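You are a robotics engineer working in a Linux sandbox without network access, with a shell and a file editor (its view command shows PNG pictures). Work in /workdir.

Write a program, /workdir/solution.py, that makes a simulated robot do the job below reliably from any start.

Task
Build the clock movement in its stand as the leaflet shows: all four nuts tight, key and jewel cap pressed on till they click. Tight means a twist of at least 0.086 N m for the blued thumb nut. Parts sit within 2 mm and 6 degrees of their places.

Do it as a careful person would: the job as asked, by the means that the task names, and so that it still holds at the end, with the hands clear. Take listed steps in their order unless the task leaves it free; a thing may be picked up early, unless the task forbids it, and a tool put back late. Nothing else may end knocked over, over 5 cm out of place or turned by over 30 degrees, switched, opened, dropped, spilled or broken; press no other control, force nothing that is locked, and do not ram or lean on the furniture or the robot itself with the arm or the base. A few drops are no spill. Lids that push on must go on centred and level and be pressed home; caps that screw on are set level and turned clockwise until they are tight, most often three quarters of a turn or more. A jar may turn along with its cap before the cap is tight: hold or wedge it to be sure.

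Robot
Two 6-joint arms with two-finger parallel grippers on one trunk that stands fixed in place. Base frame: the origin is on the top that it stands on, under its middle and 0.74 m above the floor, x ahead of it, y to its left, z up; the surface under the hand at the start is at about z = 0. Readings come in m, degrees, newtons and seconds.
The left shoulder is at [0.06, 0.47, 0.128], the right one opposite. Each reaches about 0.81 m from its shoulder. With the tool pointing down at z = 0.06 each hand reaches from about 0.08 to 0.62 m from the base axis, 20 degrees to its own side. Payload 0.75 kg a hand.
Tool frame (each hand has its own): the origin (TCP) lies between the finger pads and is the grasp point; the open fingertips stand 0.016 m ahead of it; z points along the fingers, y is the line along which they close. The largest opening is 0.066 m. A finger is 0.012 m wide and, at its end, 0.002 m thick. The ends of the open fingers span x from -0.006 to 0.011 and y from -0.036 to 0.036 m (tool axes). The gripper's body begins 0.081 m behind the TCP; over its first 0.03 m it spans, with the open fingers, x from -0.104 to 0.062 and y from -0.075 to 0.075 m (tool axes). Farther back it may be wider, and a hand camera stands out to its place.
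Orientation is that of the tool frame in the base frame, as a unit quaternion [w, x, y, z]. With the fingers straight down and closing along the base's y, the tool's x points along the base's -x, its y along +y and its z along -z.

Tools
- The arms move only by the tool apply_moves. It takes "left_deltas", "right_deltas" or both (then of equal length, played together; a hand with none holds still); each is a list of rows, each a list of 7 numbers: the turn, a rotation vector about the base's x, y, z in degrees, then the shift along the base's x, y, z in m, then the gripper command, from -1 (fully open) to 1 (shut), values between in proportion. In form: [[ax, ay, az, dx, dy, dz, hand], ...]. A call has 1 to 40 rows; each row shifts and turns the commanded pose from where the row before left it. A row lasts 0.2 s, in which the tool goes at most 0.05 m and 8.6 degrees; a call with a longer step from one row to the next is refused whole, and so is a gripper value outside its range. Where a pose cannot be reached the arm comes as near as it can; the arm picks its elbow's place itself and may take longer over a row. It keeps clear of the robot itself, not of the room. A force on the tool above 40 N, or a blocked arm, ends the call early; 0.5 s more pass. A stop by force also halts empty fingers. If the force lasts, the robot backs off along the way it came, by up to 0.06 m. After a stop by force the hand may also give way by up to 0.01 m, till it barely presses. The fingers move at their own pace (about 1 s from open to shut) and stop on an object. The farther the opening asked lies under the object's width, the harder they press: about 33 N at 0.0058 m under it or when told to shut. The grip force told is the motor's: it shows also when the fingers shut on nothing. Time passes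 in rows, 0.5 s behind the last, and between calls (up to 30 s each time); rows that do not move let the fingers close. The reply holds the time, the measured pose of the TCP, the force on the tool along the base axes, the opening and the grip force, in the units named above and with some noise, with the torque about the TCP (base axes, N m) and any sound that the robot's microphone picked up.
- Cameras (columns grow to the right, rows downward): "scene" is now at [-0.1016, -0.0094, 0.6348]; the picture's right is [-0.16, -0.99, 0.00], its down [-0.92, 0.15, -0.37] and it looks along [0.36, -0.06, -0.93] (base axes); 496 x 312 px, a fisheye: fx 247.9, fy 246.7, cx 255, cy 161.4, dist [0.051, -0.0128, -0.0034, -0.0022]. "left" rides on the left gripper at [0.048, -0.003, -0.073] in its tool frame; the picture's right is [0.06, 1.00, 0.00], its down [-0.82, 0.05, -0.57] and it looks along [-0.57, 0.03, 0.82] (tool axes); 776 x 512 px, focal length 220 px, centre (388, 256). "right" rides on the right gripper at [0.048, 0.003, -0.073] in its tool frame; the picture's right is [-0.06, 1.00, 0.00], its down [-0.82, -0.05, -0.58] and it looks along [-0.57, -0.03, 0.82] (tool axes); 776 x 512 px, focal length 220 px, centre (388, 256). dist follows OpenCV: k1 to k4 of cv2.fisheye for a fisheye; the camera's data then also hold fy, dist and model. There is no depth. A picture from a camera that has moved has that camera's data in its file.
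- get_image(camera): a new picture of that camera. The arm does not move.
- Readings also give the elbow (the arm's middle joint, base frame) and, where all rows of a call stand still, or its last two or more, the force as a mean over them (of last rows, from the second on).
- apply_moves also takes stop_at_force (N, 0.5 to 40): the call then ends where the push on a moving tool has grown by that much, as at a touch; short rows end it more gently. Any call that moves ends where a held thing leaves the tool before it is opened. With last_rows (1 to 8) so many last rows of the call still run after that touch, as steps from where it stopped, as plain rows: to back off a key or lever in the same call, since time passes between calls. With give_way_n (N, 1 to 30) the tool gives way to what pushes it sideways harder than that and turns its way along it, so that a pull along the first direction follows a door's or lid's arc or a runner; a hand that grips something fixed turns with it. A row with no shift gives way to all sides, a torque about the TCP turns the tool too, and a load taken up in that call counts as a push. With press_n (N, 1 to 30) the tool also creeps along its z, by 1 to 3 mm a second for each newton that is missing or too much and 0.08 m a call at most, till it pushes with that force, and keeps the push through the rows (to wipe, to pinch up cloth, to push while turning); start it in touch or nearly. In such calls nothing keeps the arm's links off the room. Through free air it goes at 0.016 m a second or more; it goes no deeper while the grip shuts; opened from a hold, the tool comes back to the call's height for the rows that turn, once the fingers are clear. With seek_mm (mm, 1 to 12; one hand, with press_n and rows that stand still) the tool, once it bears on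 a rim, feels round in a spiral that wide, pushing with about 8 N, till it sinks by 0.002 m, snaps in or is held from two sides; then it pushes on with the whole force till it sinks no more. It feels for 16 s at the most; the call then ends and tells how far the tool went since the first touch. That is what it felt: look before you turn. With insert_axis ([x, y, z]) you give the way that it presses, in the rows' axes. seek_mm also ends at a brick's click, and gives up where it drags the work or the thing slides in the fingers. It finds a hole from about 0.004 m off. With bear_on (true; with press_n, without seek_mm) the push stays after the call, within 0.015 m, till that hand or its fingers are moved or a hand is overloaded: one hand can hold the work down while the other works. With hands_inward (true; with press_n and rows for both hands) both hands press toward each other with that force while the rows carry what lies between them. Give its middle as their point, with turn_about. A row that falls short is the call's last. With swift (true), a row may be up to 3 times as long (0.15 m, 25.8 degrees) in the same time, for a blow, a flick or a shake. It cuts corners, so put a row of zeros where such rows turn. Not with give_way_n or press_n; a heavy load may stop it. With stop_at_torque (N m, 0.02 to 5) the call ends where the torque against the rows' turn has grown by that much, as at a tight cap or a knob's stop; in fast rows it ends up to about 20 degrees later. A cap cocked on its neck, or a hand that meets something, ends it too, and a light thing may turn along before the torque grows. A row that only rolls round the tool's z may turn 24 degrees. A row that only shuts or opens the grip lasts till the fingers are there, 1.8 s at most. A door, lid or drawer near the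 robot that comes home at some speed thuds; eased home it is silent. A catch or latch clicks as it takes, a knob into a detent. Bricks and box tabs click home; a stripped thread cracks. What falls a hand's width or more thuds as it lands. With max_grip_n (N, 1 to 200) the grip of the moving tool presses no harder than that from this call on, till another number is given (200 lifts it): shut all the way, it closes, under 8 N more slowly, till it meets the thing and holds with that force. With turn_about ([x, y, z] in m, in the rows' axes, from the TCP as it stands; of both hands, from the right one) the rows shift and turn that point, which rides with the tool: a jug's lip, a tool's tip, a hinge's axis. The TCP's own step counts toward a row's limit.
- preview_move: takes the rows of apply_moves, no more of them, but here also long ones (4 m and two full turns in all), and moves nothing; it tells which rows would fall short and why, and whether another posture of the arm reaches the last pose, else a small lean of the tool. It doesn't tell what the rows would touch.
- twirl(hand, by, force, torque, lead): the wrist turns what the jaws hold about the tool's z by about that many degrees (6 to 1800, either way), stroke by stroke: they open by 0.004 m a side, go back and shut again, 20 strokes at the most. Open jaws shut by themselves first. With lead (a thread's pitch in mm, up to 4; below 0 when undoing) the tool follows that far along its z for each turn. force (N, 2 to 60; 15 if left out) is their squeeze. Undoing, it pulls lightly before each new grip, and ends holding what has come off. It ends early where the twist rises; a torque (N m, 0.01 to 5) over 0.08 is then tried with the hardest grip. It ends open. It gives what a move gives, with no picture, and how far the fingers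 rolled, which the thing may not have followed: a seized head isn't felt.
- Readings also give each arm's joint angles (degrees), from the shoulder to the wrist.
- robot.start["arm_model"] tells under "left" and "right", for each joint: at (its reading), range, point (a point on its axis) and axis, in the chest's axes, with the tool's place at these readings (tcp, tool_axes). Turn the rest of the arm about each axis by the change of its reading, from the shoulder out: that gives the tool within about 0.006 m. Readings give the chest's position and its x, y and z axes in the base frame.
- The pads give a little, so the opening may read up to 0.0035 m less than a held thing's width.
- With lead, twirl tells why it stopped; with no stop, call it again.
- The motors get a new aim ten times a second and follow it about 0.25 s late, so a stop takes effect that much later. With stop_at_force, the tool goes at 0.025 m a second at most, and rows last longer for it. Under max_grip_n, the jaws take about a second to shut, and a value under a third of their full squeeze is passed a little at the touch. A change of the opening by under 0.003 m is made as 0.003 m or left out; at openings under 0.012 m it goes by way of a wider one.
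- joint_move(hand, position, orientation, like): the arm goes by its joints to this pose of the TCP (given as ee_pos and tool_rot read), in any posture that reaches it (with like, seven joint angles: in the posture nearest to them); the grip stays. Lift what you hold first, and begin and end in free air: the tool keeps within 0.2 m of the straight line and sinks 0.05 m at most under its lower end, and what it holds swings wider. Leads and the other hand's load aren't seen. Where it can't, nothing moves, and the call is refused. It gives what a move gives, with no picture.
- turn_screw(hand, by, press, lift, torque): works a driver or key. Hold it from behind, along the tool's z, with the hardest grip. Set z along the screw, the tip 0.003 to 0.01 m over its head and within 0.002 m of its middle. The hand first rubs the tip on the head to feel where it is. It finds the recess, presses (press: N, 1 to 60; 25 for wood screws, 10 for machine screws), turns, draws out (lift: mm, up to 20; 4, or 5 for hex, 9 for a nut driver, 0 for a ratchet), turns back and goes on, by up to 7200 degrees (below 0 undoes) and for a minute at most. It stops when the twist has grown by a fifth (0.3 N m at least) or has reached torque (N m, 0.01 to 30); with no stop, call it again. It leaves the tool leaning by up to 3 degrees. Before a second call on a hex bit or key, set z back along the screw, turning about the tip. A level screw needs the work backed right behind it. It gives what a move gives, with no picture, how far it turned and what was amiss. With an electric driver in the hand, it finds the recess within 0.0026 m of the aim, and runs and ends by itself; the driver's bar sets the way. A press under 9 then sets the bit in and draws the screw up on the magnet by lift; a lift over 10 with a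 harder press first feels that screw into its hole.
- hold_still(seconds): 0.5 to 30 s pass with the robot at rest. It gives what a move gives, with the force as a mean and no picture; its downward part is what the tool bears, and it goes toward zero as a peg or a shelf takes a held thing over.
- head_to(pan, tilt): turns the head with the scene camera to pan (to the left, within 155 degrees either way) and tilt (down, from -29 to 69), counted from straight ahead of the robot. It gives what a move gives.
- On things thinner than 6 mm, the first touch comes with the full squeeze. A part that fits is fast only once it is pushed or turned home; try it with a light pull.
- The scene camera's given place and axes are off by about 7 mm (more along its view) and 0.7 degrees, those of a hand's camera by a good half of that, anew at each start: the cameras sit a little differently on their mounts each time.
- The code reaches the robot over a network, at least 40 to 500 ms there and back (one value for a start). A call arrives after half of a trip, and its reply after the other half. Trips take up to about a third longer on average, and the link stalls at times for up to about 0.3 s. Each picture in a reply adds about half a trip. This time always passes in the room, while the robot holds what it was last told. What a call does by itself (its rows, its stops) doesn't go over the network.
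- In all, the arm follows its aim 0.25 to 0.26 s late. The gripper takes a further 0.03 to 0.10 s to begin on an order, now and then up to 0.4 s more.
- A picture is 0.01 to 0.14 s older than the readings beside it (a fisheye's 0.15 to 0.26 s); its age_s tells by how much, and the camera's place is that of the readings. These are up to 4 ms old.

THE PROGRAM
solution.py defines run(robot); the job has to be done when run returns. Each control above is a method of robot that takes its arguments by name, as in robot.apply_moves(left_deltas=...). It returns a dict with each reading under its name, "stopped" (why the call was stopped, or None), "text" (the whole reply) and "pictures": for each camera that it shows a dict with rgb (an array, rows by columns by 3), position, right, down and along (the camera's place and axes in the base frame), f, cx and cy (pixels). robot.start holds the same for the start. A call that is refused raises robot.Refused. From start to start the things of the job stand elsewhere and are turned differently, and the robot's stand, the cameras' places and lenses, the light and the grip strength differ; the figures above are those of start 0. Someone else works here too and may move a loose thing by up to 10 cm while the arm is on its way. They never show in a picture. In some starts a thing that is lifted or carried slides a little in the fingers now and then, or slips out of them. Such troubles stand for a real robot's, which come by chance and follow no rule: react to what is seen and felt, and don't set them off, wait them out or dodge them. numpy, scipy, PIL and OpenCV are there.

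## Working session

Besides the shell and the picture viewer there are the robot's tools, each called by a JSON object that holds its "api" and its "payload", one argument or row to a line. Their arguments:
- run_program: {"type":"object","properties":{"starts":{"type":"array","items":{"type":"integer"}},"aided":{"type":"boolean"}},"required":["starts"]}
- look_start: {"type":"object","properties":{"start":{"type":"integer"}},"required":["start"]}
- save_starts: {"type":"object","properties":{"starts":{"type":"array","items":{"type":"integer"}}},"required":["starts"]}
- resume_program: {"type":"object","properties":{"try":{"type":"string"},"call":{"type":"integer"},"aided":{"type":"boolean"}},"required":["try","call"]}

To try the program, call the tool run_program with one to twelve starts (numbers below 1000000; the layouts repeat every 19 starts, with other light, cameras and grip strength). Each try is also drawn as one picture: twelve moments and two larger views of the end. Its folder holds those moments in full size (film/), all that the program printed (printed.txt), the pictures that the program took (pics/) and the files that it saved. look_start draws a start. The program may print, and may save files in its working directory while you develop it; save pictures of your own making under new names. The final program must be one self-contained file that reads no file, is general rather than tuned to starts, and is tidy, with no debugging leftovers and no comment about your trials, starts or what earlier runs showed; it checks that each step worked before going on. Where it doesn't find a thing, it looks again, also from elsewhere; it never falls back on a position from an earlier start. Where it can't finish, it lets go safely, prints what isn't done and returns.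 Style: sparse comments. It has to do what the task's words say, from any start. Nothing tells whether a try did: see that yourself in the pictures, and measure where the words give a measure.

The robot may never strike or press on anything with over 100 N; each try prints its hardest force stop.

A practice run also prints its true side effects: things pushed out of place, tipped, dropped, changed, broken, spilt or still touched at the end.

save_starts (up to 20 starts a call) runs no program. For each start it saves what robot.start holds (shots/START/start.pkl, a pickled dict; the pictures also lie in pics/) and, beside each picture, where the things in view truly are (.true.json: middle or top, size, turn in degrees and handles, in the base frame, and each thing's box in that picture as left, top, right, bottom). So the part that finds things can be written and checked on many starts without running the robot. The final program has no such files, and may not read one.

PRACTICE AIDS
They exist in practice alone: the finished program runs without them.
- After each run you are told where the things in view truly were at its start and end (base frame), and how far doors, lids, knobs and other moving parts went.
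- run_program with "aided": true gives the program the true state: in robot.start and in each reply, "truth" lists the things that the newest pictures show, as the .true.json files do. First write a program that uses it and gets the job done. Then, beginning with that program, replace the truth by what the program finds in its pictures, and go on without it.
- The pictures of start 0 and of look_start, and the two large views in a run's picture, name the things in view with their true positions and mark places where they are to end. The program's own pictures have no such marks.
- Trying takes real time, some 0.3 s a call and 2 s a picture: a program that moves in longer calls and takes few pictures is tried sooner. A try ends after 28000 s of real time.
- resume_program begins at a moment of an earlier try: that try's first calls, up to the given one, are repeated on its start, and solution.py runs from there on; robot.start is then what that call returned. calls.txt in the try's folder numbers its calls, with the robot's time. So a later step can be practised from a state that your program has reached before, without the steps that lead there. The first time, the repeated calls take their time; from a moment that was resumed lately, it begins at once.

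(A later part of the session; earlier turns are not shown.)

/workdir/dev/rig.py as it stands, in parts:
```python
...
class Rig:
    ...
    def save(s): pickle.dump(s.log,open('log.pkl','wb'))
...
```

```bash
cd /workdir; cat src/e_calib.py; cat src/h_bench.py
```

```text
FIT_DOUBT = 4.0


def overhead(picture, z, cell):
    """The fisheye's picture laid flat on the level z; rows run along x, columns along y."""
    x, y = np.meshgrid(np.arange(0, 700, cell), np.arange(-500, 500, cell), indexing="ij")
    axes = np.c_[picture["right"], picture["down"], picture["along"]]
    seen = (np.dstack([x, y, np.full(x.shape, z)]) - np.array(picture["position"]) * 1000) @ axes
    off = np.maximum(np.hypot(seen[..., 0], seen[..., 1]), 1e-6)
    angle = np.arctan2(off, seen[..., 2])
    bent = angle * (1 + sum(k * angle ** (2 * i + 2) for i, k in enumerate(picture["dist"]))) / off
    u = seen[..., 0] * bent * picture["f"] + picture["cx"] - 0.5
    v = seen[..., 1] * bent * picture["fy"] + picture["cy"] - 0.5
    return cv2.remap(picture["rgb"], u.astype(np.float32), v.astype(np.float32), cv2.INTER_LINEAR)


def plate_guesses(picture, cell=3):
    """Places of plate-sized yellow rectangles, best first."""
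    flat = overhead(picture, PLATE_TOP, cell).astype(np.float32)
    yellow = np.clip((flat[..., :2].min(2) - flat[..., 2]) / (flat.max(2) + 40), 0, 0.45)
    x, y = np.meshgrid(*[np.arange(-36, 37) * cell] * 2, indexing="ij")
    yaws, scores = np.arange(0, 180, 3), []
    for c, s in zip(np.cos(np.radians(yaws)), np.sin(np.radians(yaws))):
        out = np.maximum(np.abs(c * x + s * y) - 78, np.abs(c * y - s * x) - 42)
        inner = np.clip(0.5 - out / cell, 0, 1)
        border = np.clip(0.5 - (out - 14) / cell, 0, 1) - inner
        scores.append(cv2.filter2D(yellow, -1, inner / inner.sum() - border / border.sum()))
    scores, guesses = np.array(scores), []
    for _ in range(3):
        k, i, j = np.unravel_index(scores.argmax(), scores.shape)
        guesses.append(pose(rot_z(yaws[k]), (i * cell, j * cell - 500, PLATE_TOP)))
        scores[:, max(i - 25, 0):i + 25, max(j - 25, 0):j + 25] = -1
    return guesses


class Calibration:
    """Joint offsets and camera mounts of both arms, with the plate's pose, from what the hand cameras see."""

    def __init__(self, arms):
        self.arms, self.plate, self.pending = arms, np.eye(4), []
        deviations = np.r_[[2.5] * 6, [0.5] * 3, 3, 3, 6]
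        self.cover = np.diag(np.r_[deviations, deviations, 0.15, 0.15, 8, 40, 40, 0.4] ** 2)
        self.held = (np.zeros(24), self.plate, self.cover)

    def restart(self, plate):
        self.plate, self.pending = plate, []
        self.held = (self.held[0], plate, self.held[2])
        self.solve()

    def columns(self, arm):
        return slice(12 * self.arms.index(arm), 12 * self.arms.index(arm) + 12)

    def slopes(self, arm, q, eye, point):
        """How a pose at the point, measured from this eye, changes with the arm's errors."""
        _, axes, pivots = chain(arm.side, q + arm.errors[:6])
        axes, pivots = np.vstack([axes, eye[:3, :3].T]), np.vstack([pivots, [eye[:3, 3]] * 3])
        slopes, mine = np.zeros((6, 30)), np.zeros((6, 12))
        mine[:, :9] = np.c_[axes, np.radians(np.cross(axes, point - pivots))].T
        mine[3:, 9:] = eye[:3, :3]
        slopes[:, self.columns(arm)] = mine
        return slopes

    def plate_terms(self, arm, q, eye):
        slopes = self.slopes(arm, q, eye, self.plate[:3, 3])
        slopes[:, 24:] = -np.eye(6)
        carry = lever(self.plate[:3, 3] - eye[:3, 3])
        return slopes, carry @ np.diag([0.05] * 3 + [0.2] * 3) ** 2 @ carry.T

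    def expected(self, view):
        """The information that is had of the plate's pose in this view before it is looked at."""
        slopes, noise = self.plate_terms(view.arm, view.q, view.pose)
        return np.linalg.inv(slopes @ self.cover @ slopes.T + noise)

    def add_plate(self, view, found, prior):
        back = both_halves(view.pose).T
        cover = back @ np.linalg.inv(found.info - prior + np.eye(6) * 1e-3) @ back.T * FIT_DOUBT
        arm, q, read, seen = view.arm, view.q, view.read, inverse(view.pose) @ found.pose

        def terms():
            eye = arm.correction(q) @ read @ arm.mount_error
            slopes, noise = self.plate_terms(arm, q, eye)
            return gap(eye @ seen, self.plate), slopes, noise + both_halves(eye) @ cover @ both_halves(eye).T
        self.pending.append(terms)

    def add_fingers(self, view):
        arm, shape = view.arm, finger_shape(view.width)
        bare = view.altered(arm.lens, np.zeros_like(view.blocked))
        found = fit(shape, [bare], np.eye(4), spread(2, 8), reaches=(24, 16, 10, 6, 4, 2.5, 1.5, 1.5))
        if found.score < 0.6:
            return False
        seen, cover = inverse(bare.pose) @ found.pose, np.linalg.inv(found.info) * FIT_DOUBT

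        def terms():
            slopes = self.slopes(arm, arm.q, arm.lens, np.zeros(3))
            slopes[:, self.columns(arm)][:, :6] = 0
            return gap(arm.lens @ seen, np.eye(4)), slopes, cover + np.diag([0.2] * 3 + [0.2] * 3) ** 2
        self.pending.append(terms)
        return True

    def solve(self, rounds=4):
        errors, plate, cover = self.held
        prior = np.linalg.inv(cover)
        for k in range(rounds):
            drift = np.r_[np.concatenate([arm.errors for arm in self.arms]) - errors, gap(self.plate, plate)]
            info, pull = prior.copy(), prior @ drift
            for terms in self.pending:
                miss, slopes, noise = terms()
                weight = np.linalg.inv(noise)
                weight /= 1 + (k > 0) * miss @ weight @ miss / 20
                info += slopes.T @ weight @ slopes
                pull += slopes.T @ weight @ miss
            self.cover = np.linalg.inv(info)
            step = -self.cover @ pull
            self.plate = nudged(self.plate, step[24:])
            for arm in self.arms:
                arm.errors = arm.errors + step[self.columns(arm)]

    def commit(self, slide=0.0):
        """Keeps what is known as the new prior; the plate may since have slid by about this much."""
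        self.cover = self.cover + np.diag(np.r_[np.zeros(26), slide / 2, slide, slide, 0] ** 2)
        self.held, self.pending = (np.concatenate([arm.errors for arm in self.arms]), self.plate, self.cover), []

    def gain(self, arm, tool):
        """How much a picture of the plate from this pose would tell."""
        eye = tool @ arm.lens
        slopes, noise = self.plate_terms(arm, joints_for(arm.side, tool), eye)
        far = (norm(eye[:3, 3] - self.plate[:3, 3]) / 150) ** 2
        noise = noise + np.diag(np.r_[0.12, 0.12, 0.06, 0.15, 0.15, 0.3] * far) ** 2
        return np.linalg.slogdet(np.eye(6) + np.linalg.solve(noise, slopes @ self.cover @ slopes.T))[1]
STILL = np.zeros(6)
TRAVEL, CARRY = 165.0, 105.0
HAND = np.vstack([BODY, finger_points(66)[::3], finger_points(0)[::3]])


def aimed(arm, point, axes, distance, row=140):
    """The tool's pose that shows a point at this distance and picture row."""
    ray = arm.lens[:3, :3] @ unit([0, (row - 256) / 220, 1])
    return pose(axes, np.array(point, float) - axes @ (arm.lens[:3, 3] + distance * ray))


def assembly(steps):
    """The plate's shape with these parts on their seats."""
    shape = PLATE
    for kind, seat in steps:
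        shape = shape.joined(kind.shape, seat[:3], 0.5 * (kind in (*BRIDGES, NUT)))
    return shape


class Bench:
    """Both arms, their calibration and the plate."""

    def __init__(self, robot):
        self.robot = robot
        self.arms = [Arm(robot, name, self.take) for name in ("right", "left")]
        self.calibration = Calibration(self.arms)
        self.done, self.built, self.works, self.sounds = [], PLATE, STAND, ""
        self.parts, self.ground = [], fine(FIXED)

    def take(self, reply):
        self.sounds += str(reply.get("heard") or "")
        for arm in self.arms:
            arm.take(reply)

    @property
    def plate(self):
        return self.calibration.plate

    @property
    def clicked(self):
        return "snap" in self.sounds or "click" in self.sounds

    def other(self, arm):
        return self.arms[arm is self.arms[0]]

    def park(self, arm):
        home = pose(hand_axes(40 * arm.side), (290, -340 * arm.side, 230))
        if norm(gap(home, arm.tool)[3:]) > 40:
            self.travel(arm, home)

    def heights(self, without=None, ground=None):
        heights = stamp((self.ground if ground is None else ground).copy(), apply(self.plate, self.works))
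        for part in self.parts:
            if part is not without:
                stamp(heights, part.cloud())
        return heights

    def headroom(self, more=0):
        """A function that tells how far a hand at a pose is above everything near it."""
        heights = cv2.dilate(np.maximum(self.heights(), more), np.ones((31, 31)))

        def above(tool):
            points = apply(tool, HAND)
            return (points[:, 2] - heights[cells(points)]).min()
        return above

    def travel(self, arm, target, level=TRAVEL, margin=10, speed=40):
        """Rises, crosses over on a way that is free and comes down on the target."""
        here, above, routes = arm.tool, self.headroom(), []
        for detour, top in itertools.product((False, True), np.arange(level, 260, 25)):
            rise, sink = ([arm.raised(tool, z) for z in np.arange(top, tool[2, 3] + 5, -25)] for tool in (here, target))
            via = [pose(hand_axes(55 * arm.side), (240, -190 * arm.side, top))] * detour
            stops = [(rise + [here])[0], *via, (sink + [target])[0]]
            crossing = [tool for leg in zip(stops, stops[1:]) for tool in arm.arc(*leg)]
            tight = sum(above(tool) < margin for tool in crossing)
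            routes.append((tight + 1.5 * detour, len(routes), [*rise[::-1], *crossing, *sink[1:], target]))
            if not tight:
                break
        return arm.go(*min(routes)[2], speed=speed, within=14)

    def look(self, arm):
        arm.rows([STILL] * 2)
        return arm.look()

    def see_plate(self, view):
        expected = self.calibration.expected(view)
        doubt = np.sqrt(np.diag(np.linalg.inv(expected))[3:].sum())
        prior, starts = expected / 25, [self.plate]
        if doubt > 2:
            offsets, rough = lattice(min(3 * doubt, 60), 1.5), []
            for yaw, rise in itertools.product(*[(0,) if doubt < 8 else (-1, 0, 1)] * 2):
                where = nudged(self.plate, np.array([0, 0, 3.5 * yaw, 0, 0, 9 * rise]))
                scores = scan(PLATE_RIM, [view], where, offsets)
                rough.append((scores.max(), shifted(where, offsets[scores.argmax()])))
            for _, where in sorted(rough, key=lambda pair: -pair[0])[:3]:
                starts += [where, fit(PLATE_RIM, [view], where, prior, self.plate, (10, 7, 5, 3, 2)).pose]
        found = max((fit(self.built, [view], where, prior, self.plate) for where in starts), key=lambda f: f.score)
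        return found, prior

    def learn_from(self, view):
        """Improves the calibration and returns the plate's pose as this view has it, or None."""
        found, prior = self.see_plate(view)
        if found.score < 0.38 or found.seen < 0.1:
            return None
        seen = inverse(view.pose) @ found.pose
        self.calibration.add_plate(view, found, prior)
        self.calibration.solve()
        return view.arm.place(view).pose @ seen

    def plate_looks(self, arm):
        middle = self.plate[:3, 3] + UP * 10
        ahead = heading(middle - shoulder(arm.side))
        for yaw, pitch, roll, distance, row in itertools.product((-70, -35, 0, 35, 70), (-15, 5, 25, 40), (-20, 0, 20),
                                                                 (150, 190, 240), (100, 150)):
            tool = aimed(arm, middle, hand_axes(ahead + yaw, pitch, roll), distance, row)
            q = joints_for(arm.side, tool, 585)
            if q is not None and q[4] > 25 and abs(q[3]) < 70 and tool[2, 3] > 125 and (tool @ arm.lens)[2, 3] > 135:
                yield tool

    def find_plate(self, arm, guesses=()):
        self.park(self.other(arm))
        for pan, tilt in ((0, 66), (20, 55), (-20, 55)):
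            self.park(arm)
            self.take(self.robot.head_to(pan=pan, tilt=tilt))
            for guess in [*guesses, *plate_guesses(self.robot.get_image(camera="scene")["pictures"]["scene"])]:
                middle = guess[:3, 3]
                if not self.travel(arm, aimed(arm, middle, hand_axes(heading(middle - shoulder(arm.side)) - 40 * arm.side, 20), 210, 125)):
                    continue
                view, scores = self.look(arm), []
                ways = [guess @ pose(rot_z(half)) for half in (0, 180)]
                for way in ways:
                    self.calibration.restart(way)
                    scores.append(self.see_plate(view)[0].score)
                self.calibration.restart(ways[np.argmax(scores)])
                if self.learn_from(view) is not None:
                    return
        raise Unfinished("the plate was not found")

    def calibrate(self):
        """Learns the arms' errors and the plate's pose; returns the views it took."""
        views = []
        for arm in self.arms:
            self.park(arm)
            for _ in range(2):
                self.calibration.add_fingers(self.look(arm))
                self.calibration.solve()
        self.calibration.commit()
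        self.find_plate(self.arms[0])
        for arm in self.arms:
            self.park(self.other(arm))
            looks, good = list(self.plate_looks(arm)), 0
            looks.sort(key=lambda tool: abs(tool[2, 3] - 170) + 200 * abs(tool[2, 2] + 0.92))
            for attempt in range(min(20, len(looks))):
                gains = [self.calibration.gain(arm, tool) for tool in (looks if good else looks[:1])]
                if self.travel(arm, looks.pop(int(np.argmax(gains))), 140):
                    view = self.look(arm)
                    views.append(view)
                    good += self.learn_from(view) is not None
                    if good < 4:
                        self.calibration.add_fingers(view)
                if good == 9:
                    break
            if good < 4:
                raise Unfinished(f"the {arm.name} arm could not be calibrated")
            arm.mat = mat_colour([view for view in views if view.arm is arm])
        self.calibration.solve()
        self.calibration.commit()
        return [view.arm.place(view) for view in views]


class Unfinished(Exception):
    pass


class Mishap(Exception):
    pass


class Surprise(Mishap):
    """A part lies otherwise than it was thought to; its pose has been put right."""
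```

```bash
cd /workdir; ls runs/037_start106 runs/037_start106/pics | head -50; cat runs/037_start106/printed.txt | head; cat runs/037_start106/notes.txt | head -30; cat src/b_vision.py
```

```text
runs/037_start106:
calls.txt
film
film.png
log.pkl
moves.pkl
notes.txt
pics
printed.txt
solution.py
state.pkl

runs/037_start106/pics:
000_left.json
000_left.png
000_right.json
000_right.png
000_scene.json
000_scene.png
003_right.json
003_right.png
006_right.json
006_right.png
010_left.json
010_left.png
012_left.json
012_left.png
014_scene.json
014_scene.png
018_right.json
018_right.png
025_right.json
025_right.png
029_scene.json
029_scene.png
033_right.json
033_right.png
040_right.json
040_right.png
044_scene.json
044_scene.png
048_right.json
048_right.png
055_right.json
055_right.png
Stopped: the plate was not found. Not done: spring barrel, large wheel, medium wheel, small wheel, escape wheel, pallet anchor, pillar, pillar, pillar, pillar, cross bridge, straight bridge, thumb nut, thumb nut, thumb nut, thumb nut, balance wheel, ratchet wheel, jewel cap, winding key.
real 51 s 10 pics
[49s 10p 29m] PRINT Stopped: the plate was not found. Not done: spring barrel, large wheel, medium wheel, small wheel, escape wheel, pallet anchor, pillar, pillar, pillar, pillar, cross bridge, straight bridge, thumb nut, thumb nut, thumb nut, thumb nut, balance wheel, ratchet wheel, jewel cap, winding key.
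[49s 10p 29m] Traceback (most recent call last):
  File "solution.py", line 2477, in run
    job.build()
    ~~~~~~~~~^^
  File "solution.py", line 2178, in build
    self.find_all(self.calibrate())
                  ~~~~~~~~~~~~~~^^
  File "solution.py", line 1633, in calibrate
    self.find_plate(self.arms[0])
    ~~~~~~~~~~~~~~~^^^^^^^^^^^^^^
  File "solution.py", line 1622, in find_plate
    raise Unfinished("the plate was not found")
<run_path>.Unfinished: the plate was not found

COLOUR_MIX = np.float32([[0.35, 0.45, 0.2], [0.8, -0.8, 0], [0.35, 0.35, -0.7]])


class Shape:
    """Edge samples and occluding solids of a rigid thing, in mm."""

    def __init__(self, spacing=1.2):
        self.spacing = spacing
        self.rows = np.zeros((0, 16))
        self.solids = np.zeros((0, 7))

    def _add(self, points, tangent, outward, side=0, radius=0, sign=0, weight=1, face=(0, 0, 0)):
        n = len(points)
        columns = [points, np.broadcast_to(tangent, (n, 3)), np.broadcast_to(outward, (n, 3))]
        columns += [np.broadcast_to(v, (n,))[:, None] for v in (side, radius, sign, weight)]
        self.rows = np.vstack([self.rows, np.hstack(columns + [np.broadcast_to(face, (n, 3))])])
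        return self

    def ring(self, radius, z, at=(0, 0), arc=(0, 360), upright=False, **kind):
        n = max(3, int(np.radians(arc[1] - arc[0]) * max(radius, 2.5) / self.spacing + 0.37))
        a = np.radians(arc[0] + (arc[1] - arc[0]) * (np.arange(n) + 0.5) / n)
        out = np.c_[np.cos(a), np.sin(a), 0 * a]
        points, tangent = out * radius + [at[0], at[1], z], np.cross(UP, out)
        order = [0, 2, 1] if upright else [0, 1, 2]
        return self._add(points[:, order], tangent[:, order], out[:, order], **kind)

    def underside(self, mouth, *rings, at=(0, 0)):
        """The bore's mouth and the rings (radius, z) that show only from below."""
        for radius, z in rings:
            self.ring(radius, z, at, face=-UP)
        return self.ring(mouth, 0, at, weight=2, face=-UP)

    @property
    def total(self):
        return self.rows[self.rows[:, 15] >= 0, 12].sum()

    def line(self, a, b, outward, **kind):
        a, b = np.array(a, float), np.array(b, float)
        n = max(1, int(norm(b - a) / self.spacing + 0.37))
        points = a + (b - a) * ((np.arange(n) + 0.5) / n)[:, None]
        return self._add(points, unit(b - a), np.array(outward, float), **kind)

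    def wall(self, radius, z0, z1, at=(0, 0), **kind):
        for side in (-1, 1):
            self.line((*at, z0), (*at, z1), UP, side=side, radius=radius, **kind)
        return self

    def solid(self, radius, z0, z1, at=(0, 0), bore=-1, upright=False):
        self.solids = np.vstack([self.solids, [*at, radius, bore, z0, z1, upright]])
        return self

    def joined(self, other, offset, weight=0.0):
        both = Shape(self.spacing)
        rows, solids = other.rows.copy(), other.solids.copy()
        rows[:, :3] += offset
        rows[:, 12] *= weight
        for s in solids:
            x, y, z = np.array(offset)[[0, 2, 1]] if s[6] else offset
            s[[0, 1, 4, 5]] += x, y, z, z
        both.rows = np.vstack([self.rows, rows]) if weight else self.rows
        both.solids = np.vstack([self.solids, solids])
        return both

    def cloud(self):
        """Points all over the solids' surfaces, about a millimetre apart."""
        parts = []
        for x, y, radius, _, z0, z1, upright in self.solids:
            n = int(2 * np.pi * radius) + 1
            rim = np.c_[np.cos(np.arange(n) * 2 * np.pi / n), np.sin(np.arange(n) * 2 * np.pi / n), np.zeros(n)] * radius
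            layers = [lattice(radius, 1.0) + UP * z for z in (z0, z1)] + [rim + UP * z for z in np.linspace(z0, z1, int(z1 - z0) + 2)]
            parts.append((np.vstack(layers) + [x, y, 0])[:, [0, 2, 1] if upright else [0, 1, 2]])
        return np.vstack(parts)

    def hides(self, points, eye, margin=-0.08):
        hidden = np.zeros(len(points), bool)
        for upright, order in ((0, [0, 1, 2]), (1, [0, 2, 1])):
            s = self.solids[self.solids[:, 6] == upright]
            if not len(s):
                continue
            p = points[:, order]
            d = eye[order] - p
            dz = np.where(np.abs(d[:, 2:]) < 1e-6, 1e-6, d[:, 2:])
            t0, t1 = (s[:, 4] - margin - p[:, 2:]) / dz, (s[:, 5] + margin - p[:, 2:]) / dz
            lo, hi = np.clip(np.minimum(t0, t1), 0, 1), np.clip(np.maximum(t0, t1), 0, 1)
            x, y = p[:, :1] - s[:, 0], p[:, 1:2] - s[:, 1]
            dx, dy = d[:, :1], d[:, 1:2]
            t = np.clip(-(x * dx + y * dy) / (dx * dx + dy * dy + 1e-9), lo, hi)
            near, first, last = (np.hypot(x + k * dx, y + k * dy) for k in (t, lo, hi))
            hidden |= ((hi > lo) & (near < s[:, 2] + margin) & (np.maximum(first, last) > s[:, 3] - margin)).any(1)
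        return hidden

    def seen_from(self, eye):
        """Sample points and their outward directions, with silhouettes placed for this eye."""
        points, outward = self.rows[:, :3].copy(), self.rows[:, 6:9].copy()
        wall = self.rows[:, 9] != 0
        d = eye[:2] - points[wall, :2]
        radius = self.rows[wall, 10]
        spread = np.arccos(np.minimum(radius / np.maximum(np.hypot(*d.T), 1e-6), 1))
        a = np.arctan2(d[:, 1], d[:, 0]) + self.rows[wall, 9] * spread
        outward[wall] = np.c_[np.cos(a), np.sin(a), 0 * a]
        points[wall] += outward[wall] * radius[:, None]
        return points, outward


def sample(image, uv):
    flat = uv.reshape(uv.shape[0], -1, 2).astype(np.float32)
    values = cv2.remap(image, flat, None, cv2.INTER_LINEAR, borderMode=cv2.BORDER_REPLICATE)
    return values.reshape(uv.shape[:-1] + image.shape[2:])


@functools.lru_cache(14)
def gradients(view):
    colour = cv2.GaussianBlur(cv2.transform(view.rgb.astype(np.float32), COLOUR_MIX), (0, 0), 0.6)
    return [cv2.Scharr(colour, -1, k, 1 - k).astype(np.int16) for k in (1, 0)]


class View:
    """A hand camera's picture."""

    def __init__(self, picture):
        self.rgb = picture["rgb"][:400].copy()
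        self.f = picture["f"]
        self.centre = np.array([picture["cx"], picture["cy"]]) - 0.5
        self.size = np.array(self.rgb.shape[1::-1])
        axes = np.c_[picture["right"], picture["down"], picture["along"]]
        self.read = pose(Rotation.from_matrix(axes).as_matrix(), np.array(picture["position"]) * 1000)
        self.pose = self.read
        self.blocked = np.zeros(self.rgb.shape[:2], np.uint8)
        self.level = cv2.blur(cv2.transform(self.rgb, COLOUR_MIX[:1]), (7, 7))

    def mask_fingers(self, lens, width):
        for side in (-1, 1):
            corners = np.array(FINGER_OUTLINE) * [1, side, 1] + [0, side * width / 2, 0]
            uv = self.pixels(apply(inverse(lens), corners))
            below = [[uv[-1, 0], 2000], [uv[0, 0], 2000]]
            cv2.fillPoly(self.blocked, [np.vstack([uv, below]).round().astype(np.int32)], 1)
        self.blocked = cv2.dilate(self.blocked, np.ones((5, 5)))

    def altered(self, where, blocked):
        other = copy.copy(self)
        other.pose, other.blocked = where, blocked
        other.__dict__.pop("edge_maps", None)
        return other

    def without(self, points):
        """The same view with whatever these points cover left out."""
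        cover = np.zeros_like(self.blocked)
        cv2.fillConvexPoly(cover, cv2.convexHull(self.project(points).clip(-2000, 2000).astype(np.int32)), 1)
        return self.altered(self.pose, self.blocked | cv2.dilate(cover, np.ones((7, 7))))

    def edge_maps(self):
        """Edge clarity for eight directions of the normal, widened by a pixel or two."""
        dx, dy = (slope.astype(np.float32) / 32 for slope in gradients(self))
        ones = np.ones((1, 3), np.float32)
        xx, xy, yy = (cv2.GaussianBlur(cv2.transform(p, ones), (3, 3), 0.6) for p in (dx * dx, dx * dy, dy * dy))
        half, maps = (1.5 + np.float32(0.035) * self.level) ** 2, []
        for a in np.arange(8) * np.pi / 8:
            c, s = float(np.cos(a)), float(np.sin(a))
            across = np.maximum(c * c * xx + 2 * c * s * xy + s * s * yy, 0)
            net = np.maximum(np.sqrt(across) - 1.5 * np.sqrt(np.maximum(xx + yy - across, 0)), 0) ** 2
            clarity = (255 * net / (net + half)).astype(np.uint8) * (1 - self.blocked)
            maps.append(cv2.GaussianBlur(clarity, (0, 0), 0.8))
        return np.array(maps)

    def pixels(self, in_camera):
        return in_camera[..., :2] / np.maximum(in_camera[..., 2:], 1.0) * self.f + self.centre

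    def project(self, points):
        return self.pixels(apply(inverse(self.pose), points))

    def rays(self, uv):
        flat = (np.asarray(uv, float) - self.centre) / self.f
        return np.concatenate([flat, np.ones_like(flat[..., :1])], -1) @ self.pose[:3, :3].T

    def on_level(self, uv, z):
        ray = self.rays(uv)
        return self.pose[:3, 3] + ray * ((z - self.pose[2, 3]) / np.minimum(ray[..., 2:], -1e-3))

    def on_mat(self):
        return self.on_level(np.dstack(np.meshgrid(*map(np.arange, self.size))), 0)

    def clear(self, uv):
        inside = np.all((uv > 2) & (uv < self.size - 3), -1)
        at = np.clip(uv + 0.5, 0, self.size - 1).astype(int)
        return inside & (self.blocked[at[..., 1], at[..., 0]] == 0)

    def outline(self, shape, where, eye=None):
        """The visible edge samples: index, point in the camera's frame, pixel and outward pixel normal."""
        to_camera = inverse(self.pose if eye is None else eye) @ where
        origin = inverse(to_camera)[:3, 3]
        points, outward = shape.seen_from(origin)
        seen = apply(to_camera, points)
        uv = self.pixels(seen)
        along = self.pixels(apply(to_camera, points + 0.1 * shape.rows[:, 3:6])) - uv
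        away = self.pixels(apply(to_camera, points + 0.1 * outward)) - uv
        normal = unit(along[:, ::-1] * [1, -1])
        normal *= np.where((normal * away).sum(1) < 0, -1, 1)[:, None]
        length = np.linalg.norm(along, axis=1) * 10 * seen[:, 2] / self.f
        facing = (shape.rows[:, 13:] * (origin - points)).sum(1) >= 0
        keep = np.flatnonzero(self.clear(uv) & facing & (seen[:, 2] > 15) & (length > 0.15))
        keep = keep[~shape.hides(points[keep], origin)]
        weight = shape.rows[keep, 12] * np.minimum(length[keep], 1)
        return keep, seen[keep], uv[keep], normal[keep], weight

    def strength(self, uv, normal, sign):
        """How clearly an edge with this normal runs through each pixel, from 0 to 1, and its raw slope."""
        tangent = normal[..., ::-1] * [1, -1]
        gx, gy = (sum(sample(slope, uv + k * tangent) for k in (-1, 0, 1)) / 96 for slope in gradients(self))
        across = gx * normal[..., :1] + gy * normal[..., 1:]
        slope = np.linalg.norm(across, axis=-1)
        askew = np.linalg.norm(gx * tangent[..., :1] + gy * tangent[..., 1:], axis=-1)
        net = np.maximum(slope - askew, 0) * np.where(sign * across[..., 0] > 0, 0.15, 1)
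        half = 1.5 + 0.035 * sample(self.level, uv)
        return net ** 2 / (net ** 2 + half ** 2), slope

    def nearest_edges(self, uv, normal, sign, reach):
        steps = np.arange(-np.ceil(reach) - 1, np.ceil(reach) + 1.1, 0.5)
        line = uv[:, None] + steps[:, None] * normal[:, None]
        clarity, slope = self.strength(line, normal[:, None], sign[:, None])
        left, mid, right = slope[:, :-4], slope[:, 2:-2], slope[:, 4:]
        peak = (mid >= slope[:, 1:-3]) & (mid > slope[:, 3:-1]) & self.clear(line[:, 2:-2])
        offset = steps[2:-2] + np.clip(0.5 * (left - right) / np.minimum(left - 2 * mid + right, -1e-3), -0.5, 0.5)
        merit = peak * clarity[:, 2:-2] * mid ** 0.5 * np.exp(-(offset / reach) ** 2 * 1.5)
        at = np.arange(len(uv)), merit.argmax(1)
        return offset[at], (peak * clarity[:, 2:-2])[at]


class Fit:
    def __init__(self, where, info, score, seen):
        self.pose, self.info, self.score, self.seen = where, info, score, seen


def fit(shape, views, where, prior=None, centre=None, reaches=(5, 3.5, 2.5, 2, 1.5, 1.5)):
    """Moves a shape's pose onto the edges in the views; prior is an information matrix about centre."""
    centre = where if centre is None else centre
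    prior = np.eye(6) * 1e-4 if prior is None else prior
    info, score, seen = prior, 0.0, 0.0
    for reach in reaches:
        slopes, offsets, weights, counts = [], [], [], []
        for view in views:
            keep, points, uv, normal, weight = view.outline(shape, where)
            if not len(keep):
                continue
            offset, clarity = view.nearest_edges(uv, normal, shape.rows[keep, 11], reach)
            depth = points[:, 2:]
            pull = np.c_[normal, -(normal * points[:, :2]).sum(1, keepdims=True) / depth] * view.f / depth
            pull = pull @ view.pose[:3, :3].T
            arm = apply(view.pose, points) - where[:3, 3]
            slopes.append(np.c_[np.radians(np.cross(arm, pull)), pull])
            offsets.append(offset)
            weights.append(weight * clarity)
            counts.append(weight)
        if not slopes:
            return Fit(where, prior, 0.0, 0.0)
        slopes, offsets, weights, counts = map(np.concatenate, (slopes, offsets, weights, counts))
        drift, step, scale = gap(where, centre), np.zeros(6), 0.35 * reach
        for _ in range(4):
            w = weights / (1 + ((offsets - slopes @ step) / scale) ** 2) / (scale + 0.3) ** 2
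            info = slopes.T @ (slopes * w[:, None]) + prior
            step = np.linalg.solve(info, slopes.T @ (w * offsets) - prior @ drift)
        where = nudged(where, step)
        seen = counts.sum() / shape.total
        score = (weights * np.exp(-((offsets - slopes @ step) / 1.0) ** 2)).sum() / counts.sum()
    return Fit(where, info, score, seen)


def scan(shape, views, where, offsets):
    """A quick edge score of the shape shifted by each of the offsets."""
    total, count = np.zeros(len(offsets)), 1e-6
    for view in views:
        _, _, uv, normal, weight = view.outline(shape, where)
        if weight.sum() < 0.15 * shape.total:
            continue
        uv, normal, weight = (values[::len(uv) // 150 + 1] for values in (uv, normal, weight))
        moved = view.project(where[:3, 3] + offsets) - view.project(where[:3, 3])
        u, v = ((np.int32(uv[:, k] * 8 + 4) + np.int32(moved[:, k, None] * 8)) >> 3 for k in (0, 1))
        direction = np.int32(np.round(np.arctan2(normal[:, 1], normal[:, 0]) * 8 / np.pi)) % 8
        rows, columns = view.blocked.shape
        at = (direction * rows + v.clip(0, rows - 1)) * columns + u.clip(0, columns - 1)
        total += view.edge_maps.take(at) @ np.float32(weight / 255)
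        count += weight.sum()
    return total / count


def lattice(radius, step):
    k = np.arange(-(radius // step), radius // step + 1) * step
    points = np.array([(x, y, 0) for x in k for y in k], float)
    return points[np.hypot(points[:, 0], points[:, 1]) <= radius]


def spread(turns, shifts, axes=np.eye(3)):
    """The information matrix of independent errors (degrees, mm) along the given axes."""
    info = np.zeros((6, 6))
    info[:3, :3] = axes @ np.diag(1 / (np.ones(3) * turns) ** 2) @ axes.T
    info[3:, 3:] = axes @ np.diag(1 / (np.ones(3) * shifts) ** 2) @ axes.T
    return info
```

```bash
cd /workdir; python - <<'E'
from PIL import Image
ims=[]
for r in ('106','107'):
    import glob
    fs=sorted(glob.glob(f'runs/037_start{r}/pics/*.png'))
    sc=[f for f in fs if 'scene' in f][1]
    rt=[f for f in fs if 'right' in f][3]
    ims.append((Image.open(sc).resize((776,488)),Image.open(rt)))
o=Image.new('RGB',(1552,1024))
for k,(a,b) in enumerate(ims):
    o.paste(a,(0,512*k)); o.paste(b,(776,512*k))
o.save('v/a.png')
E
cat runs/037_start106/calls.txt | cut -c1-200 | head -60
```

```text
1 3.5 s apply_moves
2 4.6 s apply_moves
3 4.7 s get_image
4 6.0 s apply_moves
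5 6.2 s get_image
6 10.4 s apply_moves
7 11.5 s apply_moves
8 11.7 s get_image
9 12.9 s apply_moves
10 13.1 s get_image
11 14.6 s head_to
12 14.8 s get_image
13 19.3 s apply_moves
14 20.4 s apply_moves
15 20.6 s get_image
16 23.3 s apply_moves
17 24.2 s apply_moves
18 25.1 s apply_moves
19 30.3 s apply_moves
20 31.4 s apply_moves
21 31.6 s get_image
22 37.1 s apply_moves
23 38.5 s head_to
24 38.7 s get_image
25 43.2 s apply_moves
26 44.3 s apply_moves
27 44.5 s get_image
28 47.2 s apply_moves
29 48.1 s apply_moves
30 49.0 s apply_moves
31 55.1 s apply_moves
32 56.2 s apply_moves
33 56.4 s get_image
34 61.8 s apply_moves
35 63.4 s head_to
36 63.6 s get_image
37 68.1 s apply_moves
38 69.2 s apply_moves
39 69.4 s get_image
40 72.0 s apply_moves
41 72.9 s apply_moves
42 73.8 s apply_moves
43 80.1 s apply_moves
44 81.2 s apply_moves
45 81.3 s get_image
46 83.2 s apply_moves
47 87.8 s apply_moves
48 88.7 s apply_moves
```

View /workdir/v/a.png

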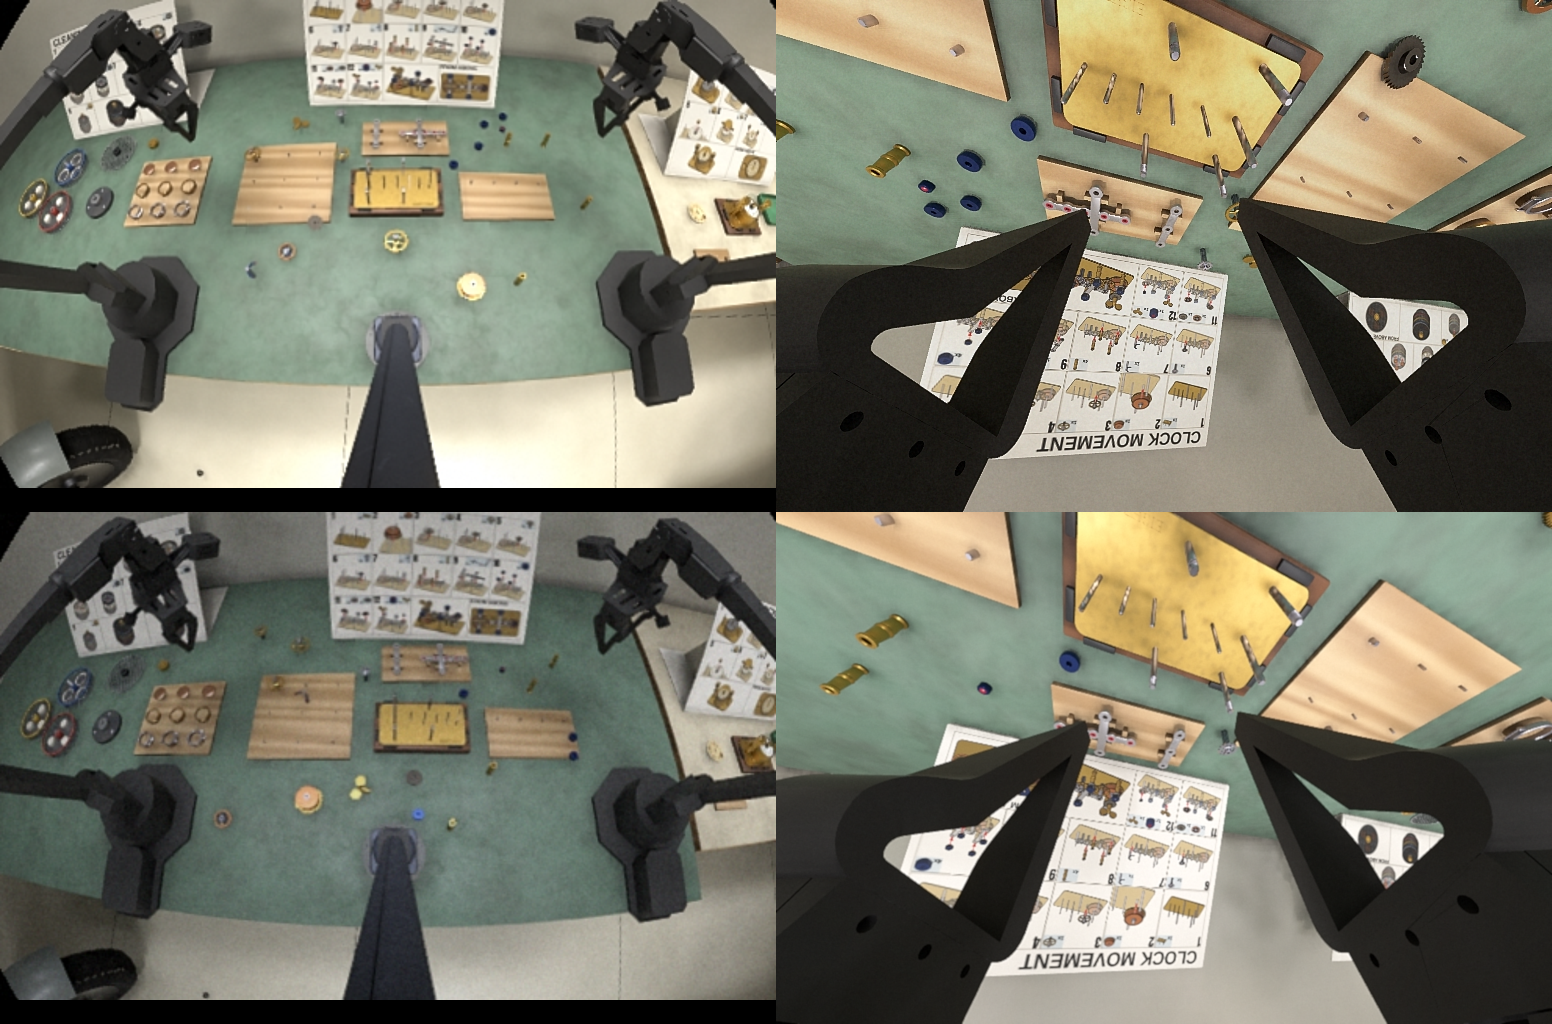

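```bash
cd /workdir; cat dev/harness.py | head -120; ls dev; cat src/c_arm.py | sed -n 60,190p
```

```text
import pickle, time, traceback
np.set_printoptions(precision=2, suppress=True, linewidth=200)
LOG, MOVES = [], []
_run = run


def run(robot):
    global note, print
    import builtins
    t = time.time(); out = open('notes.txt', 'w'); J = []
    def note(*w):
        builtins.print(f'[{round(time.time()-t)}s {len(LOG)}p {len(MOVES)}m]', *w, file=out, flush=True)
    def print(*w):
        builtins.print(*w); note('PRINT', *w)
    init = Job.__init__
    def patched(s, r):
        init(s, r); J.append(s)
    Job.__init__ = patched
    def look(s):
        b = J[0]; r = s.robot.get_image(camera=s.name); p = dict(r['pictures'][s.name])
        v = s.adopt(View(p)); p['rgb'] = cv2.imencode('.png', p['rgb'][:400])[1]
        LOG.append(dict(tag='', arm=s.name, pic=p, truth=r.get('truth'), plate=b.plate.copy(), state={a.name: dict(q=a.q, read=a.read, width=a.width, errors=a.errors.copy()) for a in b.arms}))
        return v
    Arm.look = look
    call = Arm.call
    def call2(s, control, **k):
        call(s, control, **k)
        rows = np.array(k.get(s.name + '_deltas', [[0] * 7]))
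        MOVES.append(dict(arm=s.name, pic=len(LOG), n=len(rows), step=rows.sum(0)[:6] * [1, 1, 1, 1e3, 1e3, 1e3], grip=s.grip, tool=s.tool, q=s.q, width=s.width, force=s.force, torque=s.torque, stopped=s.stopped))
        if s.stopped and 'twist' not in str(s.stopped) and 'torque' not in str(s.stopped): note('   STOPPED', s.name, str(s.stopped)[:90], s.tool[:3, 3].round(), s.force)
    Arm.call = call2
    follow = Hold.follow
    def follow2(s, view):
        LOG[-1].update(kind=s.kind.name, before=s.settled.copy()); follow(s, view); LOG[-1]['after'] = s.pose.copy()
    Hold.follow = follow2
    #EXTRA
    try: _run(robot)
    except Exception:
        note(traceback.format_exc()); builtins.print(traceback.format_exc()[-600:])
    finally:
        j = J[0]; pickle.dump((j.calibration.held, j.ground.astype(np.float16)), open('state.pkl', 'wb'))
        pickle.dump((LOG, robot.start.get('truth')), open('log.pkl', 'wb')); pickle.dump(MOVES, open('moves.pkl', 'wb'))
        builtins.print('real', round(time.time() - t), 's', len(LOG), 'pics')
__pycache__
a1.py
a2.py
a3.py
a4.py
a5.py
a6.py
at.py
bench_match.py
brief.sh
build.py
c1.pkl
c1.py
c2.py
c3.py
c4.pkl
c4.py
cal_6.pkl
chaos.py
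chaos2.py
data.py
edit.py
episodes.py
ex.py
exp010.py
full.py
harness.py
kin.py
lab.py
load.py
mon.sh
mv.py
offline.py
old.py
phys.py
plot.py
relay.py
rig.py
slips.py
smoke.py
story.py
stub_full.py
t1.py
vf.py
vp.py
vw.py
        self.take(robot.start)
        self.axis = -UP

    def take(self, reply):
        w, x, y, z = reply[self.name + "_tool_rot"]
        self.read = pose(Rotation.from_quat([x, y, z, w]).as_matrix(), np.array(reply[self.name + "_ee_pos"]) * 1000)
        self.q = np.delete(reply[self.name + "_joint angles"], 2).astype(float)
        self.width = reply[self.name + "_width"] * 1000
        self.force = np.array(reply[self.name + "_force"])
        self.torque = np.array(reply[self.name + "_torque"])
        self.stopped, self.text = reply.get("stopped"), reply.get("text", "")

    def correction(self, q):
        return forward(self.side, q + self.errors[:6]) @ inverse(forward(self.side, q))

    @property
    def mount_error(self):
        return pose(turn(self.errors[6:9]), self.errors[9:])

    @property
    def lens(self):
        return LENS[self.side] @ self.mount_error

    @property
    def tool(self):
        return self.correction(self.q) @ shifted(self.read, self.bias)

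    def place(self, view):
        view.pose = self.correction(view.q) @ view.read @ self.mount_error
        return view

    def as_read(self, target):
        q = joints_for(self.side, target, 605)
        return shifted(inverse(self.correction(self.q if q is None else q - self.errors[:6])) @ target, -self.bias)

    def call(self, control, **arguments):
        self.on_reply(getattr(self.robot, control)(**arguments))

    def rows(self, steps, **options):
        for first in range(0, len(steps), 40):
            rows = [[*map(float, s[:3]), *(float(v) / 1000 for v in s[3:]), self.grip] for s in steps[first:first + 40]]
            self.call("apply_moves", **{self.name + "_deltas": rows}, **options)
            for step in steps[first:first + 40]:
                self.axis = turn(step[:3]) @ self.axis
            if self.stopped or angle_between(self.axis, self.read[:3, 2]) > 6:
                self.axis = self.read[:3, 2]
            if self.stopped:
                return False
        return True

    def steps_through(self, targets, speed=30.0, turning=8.0):
        steps, last = [], self.read
        for target in map(self.as_read, targets):
            step = gap(target, last)
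            n = int(max(norm(step[:3]) / turning, norm(step[3:]) / speed)) + 1
            steps += [step / n] * n
            last = target
        return steps

    def line(self, *targets, speed=30.0, rest=0, **options):
        return self.rows(self.steps_through(targets, speed) + [np.zeros(6)] * rest, **options)

    def go(self, *targets, speed=30.0, within=7.0):
        """Follows the targets and makes up for the slack that the joints have on the way."""
        free = self.line(*targets, speed=speed)
        for _ in range(2):
            if free and norm(gap(targets[-1], self.tool)[3:]) > within:
                free = self.line(targets[-1], speed=min(speed, 10))
        return free and norm(gap(targets[-1], self.tool)[3:]) < 25

    def lift(self, height, speed=8.0):
        return self.go(self.raised(self.tool, self.tool[2, 3] + height), speed=speed, within=max(height / 3, 4))

    def arc(self, begin, end):
        """Poses along a joint-space path that sinks no lower than its lower end."""
        first, last = (joints_for(self.side, tool, 605) for tool in (begin, end))
        if last is None:
            return [end]
        first = self.q + self.errors[:6] if first is None else first
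        n, floor = int(np.abs(last - first).max() / 4) + 1, min(begin[2, 3], end[2, 3])
        path = [forward(self.side, first + (last - first) * (k + 1) / n) for k in range(n)]
        return [self.raised(tool, floor) for tool in path]

    def raised(self, tool, level):
        """The pose lifted to at least this level, leaning outward as far as the reach demands."""
        if tool[2, 3] >= level:
            return tool
        hinge = unit(np.cross(tool[:3, 3] - shoulder(self.side), UP))
        for lean in range(0, 45, 3):
            lifted = nudged(tool, np.r_[hinge * lean, 0, 0, level - tool[2, 3]])
            if joints_for(self.side, lifted, 588) is not None:
                return lifted
        return shifted(tool, UP * (level - tool[2, 3]))

    def roll(self, angle, pace=22.0, **options):
        """Turns about the commanded tool axis, so that only the last joint moves."""
        n = int(abs(angle) / pace) + 1
        return self.rows([np.r_[self.axis * angle / n, 0, 0, 0]] * n, **options)

    def true_axis(self, angles):
        """Rolls through these joint angles and learns the commanded axis from the tool's wobble."""
        seen = []
        for angle in angles:
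            self.roll(self.side * (angle - self.q[5]))
            seen.append(self.read[:3, :3])
        terms = np.vstack([np.c_[np.eye(2), axes[:2, :2]] for axes in seen])
        wobble = np.linalg.lstsq(terms, np.concatenate([axes[:2, 2] for axes in seen]), rcond=None)[0][2:]
        self.axis = unit(self.axis + seen[-1][:, :2] @ wobble)

    def centre(self, point, aside=0.7, level=1.6):
        for _ in range(10):
            miss = point - self.tool[:3, 3]
            if norm(miss[:2]) < aside and abs(miss[2]) < level:
                break
            self.rows([np.r_[0, 0, 0, miss * [0.6, 0.6, 0.9]], np.zeros(6)])

    def set_opening(self, width, **options):
        self.grip = float(np.clip(1 - width / 33, -1, 1))
        self.rows([np.zeros(6)], **options)

    def look(self):
        view = View(self.robot.get_image(camera=self.name)["pictures"][self.name])
        return self.adopt(view)

    def adopt(self, view):
        view.arm, view.q, view.width = self, self.q, self.width
        view.mask_fingers(self.lens, self.width)
        self.looks += 1
        told = (view.read @ inverse(LENS[self.side]))[:3, 3] - self.read[:3, 3]
        self.bias = self.bias + (told - self.bias) / min(self.looks, 4)
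        return self.place(view)
```

```bash
cd /workdir; cat dev/load.py; cat dev/data.py | head -40; cat dev/vw.py | head -40; ls shots | head -50; sed -n 1,60p src/c_arm.py
```

```text
import glob,sys,pickle,time
from scipy.optimize import least_squares
sys.path.insert(0,'/workdir/dev')
_src=''.join(open(f).read()+'\n\n' for f in sorted(glob.glob('/workdir/src/*.py')))
open('/tmp/_all.py','w').write(_src)
exec(compile(_src,'/tmp/_all.py','exec'))
from plot import plot,grid
np.set_printoptions(precision=2,suppress=True,linewidth=200)
def draw(view,items,scale=3,box=None,label='',reach=2,size=None):
    """items: list of (shape,pose)"""
    outs=[view.outline(s,w) for s,w in items]
    if box is None:
        uv=np.vstack([o[2] for o in outs])
        if len(uv)==0: uv=np.array([[388,200.]])
        lo=uv.min(0)-10;hi=uv.max(0)+10
        if size: c=(lo+hi)/2;r=(hi-lo).max()/2;lo,hi=c-r,c+r
        box=(*lo,*hi)
    x0,y0,x1,y1=[int(v) for v in box]
    if size: scale=size/max(x1-x0,y1-y0)
    M=np.array([[scale,0,-(x0-.5)*scale-.5],[0,scale,-(y0-.5)*scale-.5]],float)
    im=cv2.warpAffine(view.rgb[...,::-1].copy(),M,(int((x1-x0)*scale),int((y1-y0)*scale)),flags=cv2.INTER_CUBIC)
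    for (s,w),(keep,_,uv,n,wt) in zip(items,outs):
        if not len(keep): continue
        off,cl=view.nearest_edges(uv,n,s.rows[keep,11],reach)
        for p,o,c in zip(uv,off,cl):
            q=(M[:,:2]@p+M[:,2])
            cv2.circle(im,(int(q[0]*16),int(q[1]*16)),16,(0,255,0) if abs(o)<.8 and c>.4 else (255,0,255),-1,cv2.LINE_AA,4)
    cv2.putText(im,label,(3,14),0,0.5,(0,0,0),3);cv2.putText(im,label,(3,14),0,0.5,(0,255,255));return im
def calibrate(build,g,views,poses,free,rounds=4,prior=None,lens=False,reach=2.0,verbose=True,sig=2.0):
    g=dict(g);g0=dict(g);poses=list(poses)
    for it in range(rounds):
        S=build(g);V=[build({**g,k:g[k]+1e-4}) for k in free];n=len(free)+2*lens
        H=np.eye(n)/sig**2;b=np.zeros(n);b[:len(free)]=[(g0[k]-g[k])/sig**2 for k in free];sc=[]
        if lens:H[-2,-2]=H[-1,-1]=1e-3
        for i,v in enumerate(views):
            pr=prior(i) if prior else (None,None)
            F=fit(S,[v],poses[i],pr[0],pr[1],reaches=(reach+.5,reach,1.5));poses[i]=w=F.pose;sc.append(F.score)
            keep,pts,uv,nm,wt=v.outline(S,w);off,cl=v.nearest_edges(uv,nm,S.rows[keep,11],reach)
            tc=inverse(v.pose)@w;eye=inverse(tc)[:3,3]
            Jg=[((v.pixels(apply(tc,s.seen_from(eye)[0][keep]))-uv)*nm).sum(1)/1e-4 for s in V]
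            if lens: d=(uv-v.centre);Jg+=[(d*nm).sum(1)/v.f,(d*nm).sum(1)*(d**2).sum(1)/v.f**2/100]
            P=S.seen_from(eye)[0][keep]
            Jp=[((v.project(apply(nudged(w,e*1e-4),P))-uv)*nm).sum(1)/1e-4 for e in np.eye(6)]
            Jg=np.array(Jg).T;Jp=np.array(Jp).T;W=wt*cl/(1+(off/(.35*reach))**2)
            A=Jp.T@(Jp*W[:,None])+(pr[0] if pr[0] is not None else np.eye(6)*1e-4);B=Jp.T@(Jg*W[:,None]);K=np.linalg.solve(A,B)
            gp=Jp.T@(W*off)-(pr[0]@gap(w,pr[1]) if pr[0] is not None else 0)
            H+=Jg.T@(Jg*W[:,None])-B.T@K;b+=Jg.T@(W*off)-K.T@gp
        d=np.linalg.solve(H,b)
        for k,e in zip(free,d): g[k]+=e
    sd=np.sqrt(np.diag(np.linalg.inv(H)))
    if verbose: print(' '.join(f'{k}={g[k]:.2f}({s:.2f})' for k,s in zip(free,sd)),'lens' if lens else '',d[len(free):],'score',np.round(sc,2))
    return g,poses
from phys import *
import os
SETS={6:'009_start6',9:'009_start9',21:'024_start21',22:'024_start22',23:'024_start23',30:'024_start30',31:'024_start31',33:'024_start33'}
def dataset(key,tags=('survey',)):
    LOG,things=pickle.load(open(f'/workdir/runs/{SETS[key]}/log.pkl','rb'))
    last=[e for e in LOG if e['tag']=='survey'][-1];err={n:s['errors'] for n,s in last['state'].items()}
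    return [view_of(e,err) for e in LOG if e['tag'] in tags],things,last['plate']
def prepared(key):
    V,things,plate=dataset(key,('survey','cal'));V=[v for v in V if v.pose[2,3]<290]
    for side in (1,-1):
        mine=[v for v in V if v.arm.side==side];m=mat_colour(mine)
        for v in mine: v.arm.mat=m
    return V,things,plate
def topmap(H,top=45):
    im=cv2.applyColorMap(np.clip(H/top*255,0,255).astype(np.uint8),cv2.COLORMAP_TURBO);im[H==0]=(60,60,60);return im
from phys import *
def logof(run): return pickle.load(open(f'/workdir/runs/{run}/log.pkl','rb'))[0]
if __name__=='__main__':
    L=logof(sys.argv[1]);r=float(sys.argv[2]);ims=[]
    for n in sys.argv[3:]:
        e=L[int(n)-1];v=view_of(e);P=apply(v.arm.tool,[3,0,15+r*.35]);ims.append(zoom(v,P,r,420,n))
    grid(ims,3,'/workdir/v/a.png')
0
1
10
11
12
13
14
15
16
17
18
2
3
4
5
6
7
8
9
JOINT_LOW = np.array([-170, -100, 8, -170, 8, -170])
JOINT_HIGH = np.array([170, 66, 172, 170, 122, 170])
LENS = {side: pose(Rotation.from_matrix([[-0.06 * side, -0.8163, -0.5745], [0.9982, -0.049 * side, -0.0344 * side],
                                         [0, -0.5755, 0.8178]]).as_matrix(), (47.8, 2.87 * side, -73.1))
        for side in (1, -1)}


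def shoulder(side):
    return np.array([60.0, -470.0 * side, 128.0])


def chain(side, q):
    """The tool's pose for six joint angles, with each joint's axis and a point on it."""
    top = shoulder(side)
    base = rot_z(side * q[0])
    upper = base @ rot_y(q[1])
    elbow = top + upper @ [60, 0, 300]
    fore = upper @ rot_y(q[2] - 90)
    wrist = elbow + fore[:, 0] * 300
    rolled = fore @ rot_x(side * q[3])
    hand = rolled @ rot_y(q[4]) @ rot_x(side * q[5])
    axes = np.array([side * UP, base[:, 1], base[:, 1], side * fore[:, 0], rolled[:, 1], side * hand[:, 0]])
    tool = pose(np.c_[-hand[:, 2], hand[:, 1], hand[:, 0]], wrist + 200 * hand[:, 0])
    return tool, axes, np.array([top, top, elbow, wrist, wrist, wrist])


def forward(side, q):
    return chain(side, q)[0]


def joints_for(side, tool, longest=598.0):
    """Joint angles that reach a tool pose with the elbow up, or None."""
    x, y, z = tool[:3, 3] - 200 * tool[:3, 2] - shoulder(side)
    out, upper = np.hypot(x, y), np.hypot(60, 300)
    span = np.hypot(out, z)
    if not 190 < span < longest:
        return None
    rise = np.arctan2(z, out) + np.arccos((upper ** 2 + span ** 2 - 300 ** 2) / (2 * upper * span))
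    dip = np.degrees(np.arctan2(upper * np.sin(rise) - z, out - upper * np.cos(rise)))
    swivel, lean = heading((x, y)), np.degrees(np.arctan2(300, 60) - rise)
    hand = (rot_z(swivel) @ rot_y(dip)).T @ np.c_[tool[:3, 2], tool[:3, 1], -tool[:3, 0]]
    q = np.array([side * swivel, lean, dip + 90 - lean, side * heading((-hand[2, 0], hand[1, 0])),
                  np.degrees(np.arccos(np.clip(hand[0, 0], -1, 1))), side * heading((hand[0, 2], hand[0, 1]))])
    return q if np.all((q > JOINT_LOW) & (q < JOINT_HIGH)) else None


def hand_axes(yaw, pitch=0.0, roll=0.0):
    """Tool axes with the fingers leaning by pitch toward the heading yaw and the camera behind them."""
    return rot_z(yaw) @ rot_y(-pitch) @ rot_x(roll) @ DOWN


class Arm:
    """One arm, moved and read in calibrated coordinates (mm, degrees)."""

    def __init__(self, robot, name, on_reply):
        self.robot, self.name, self.on_reply = robot, name, on_reply
        self.side = 1 if name == "right" else -1
        self.errors = np.zeros(12)
        self.grip, self.bias, self.looks = -1.0, np.zeros(3), 0
        self.take(robot.start)
```

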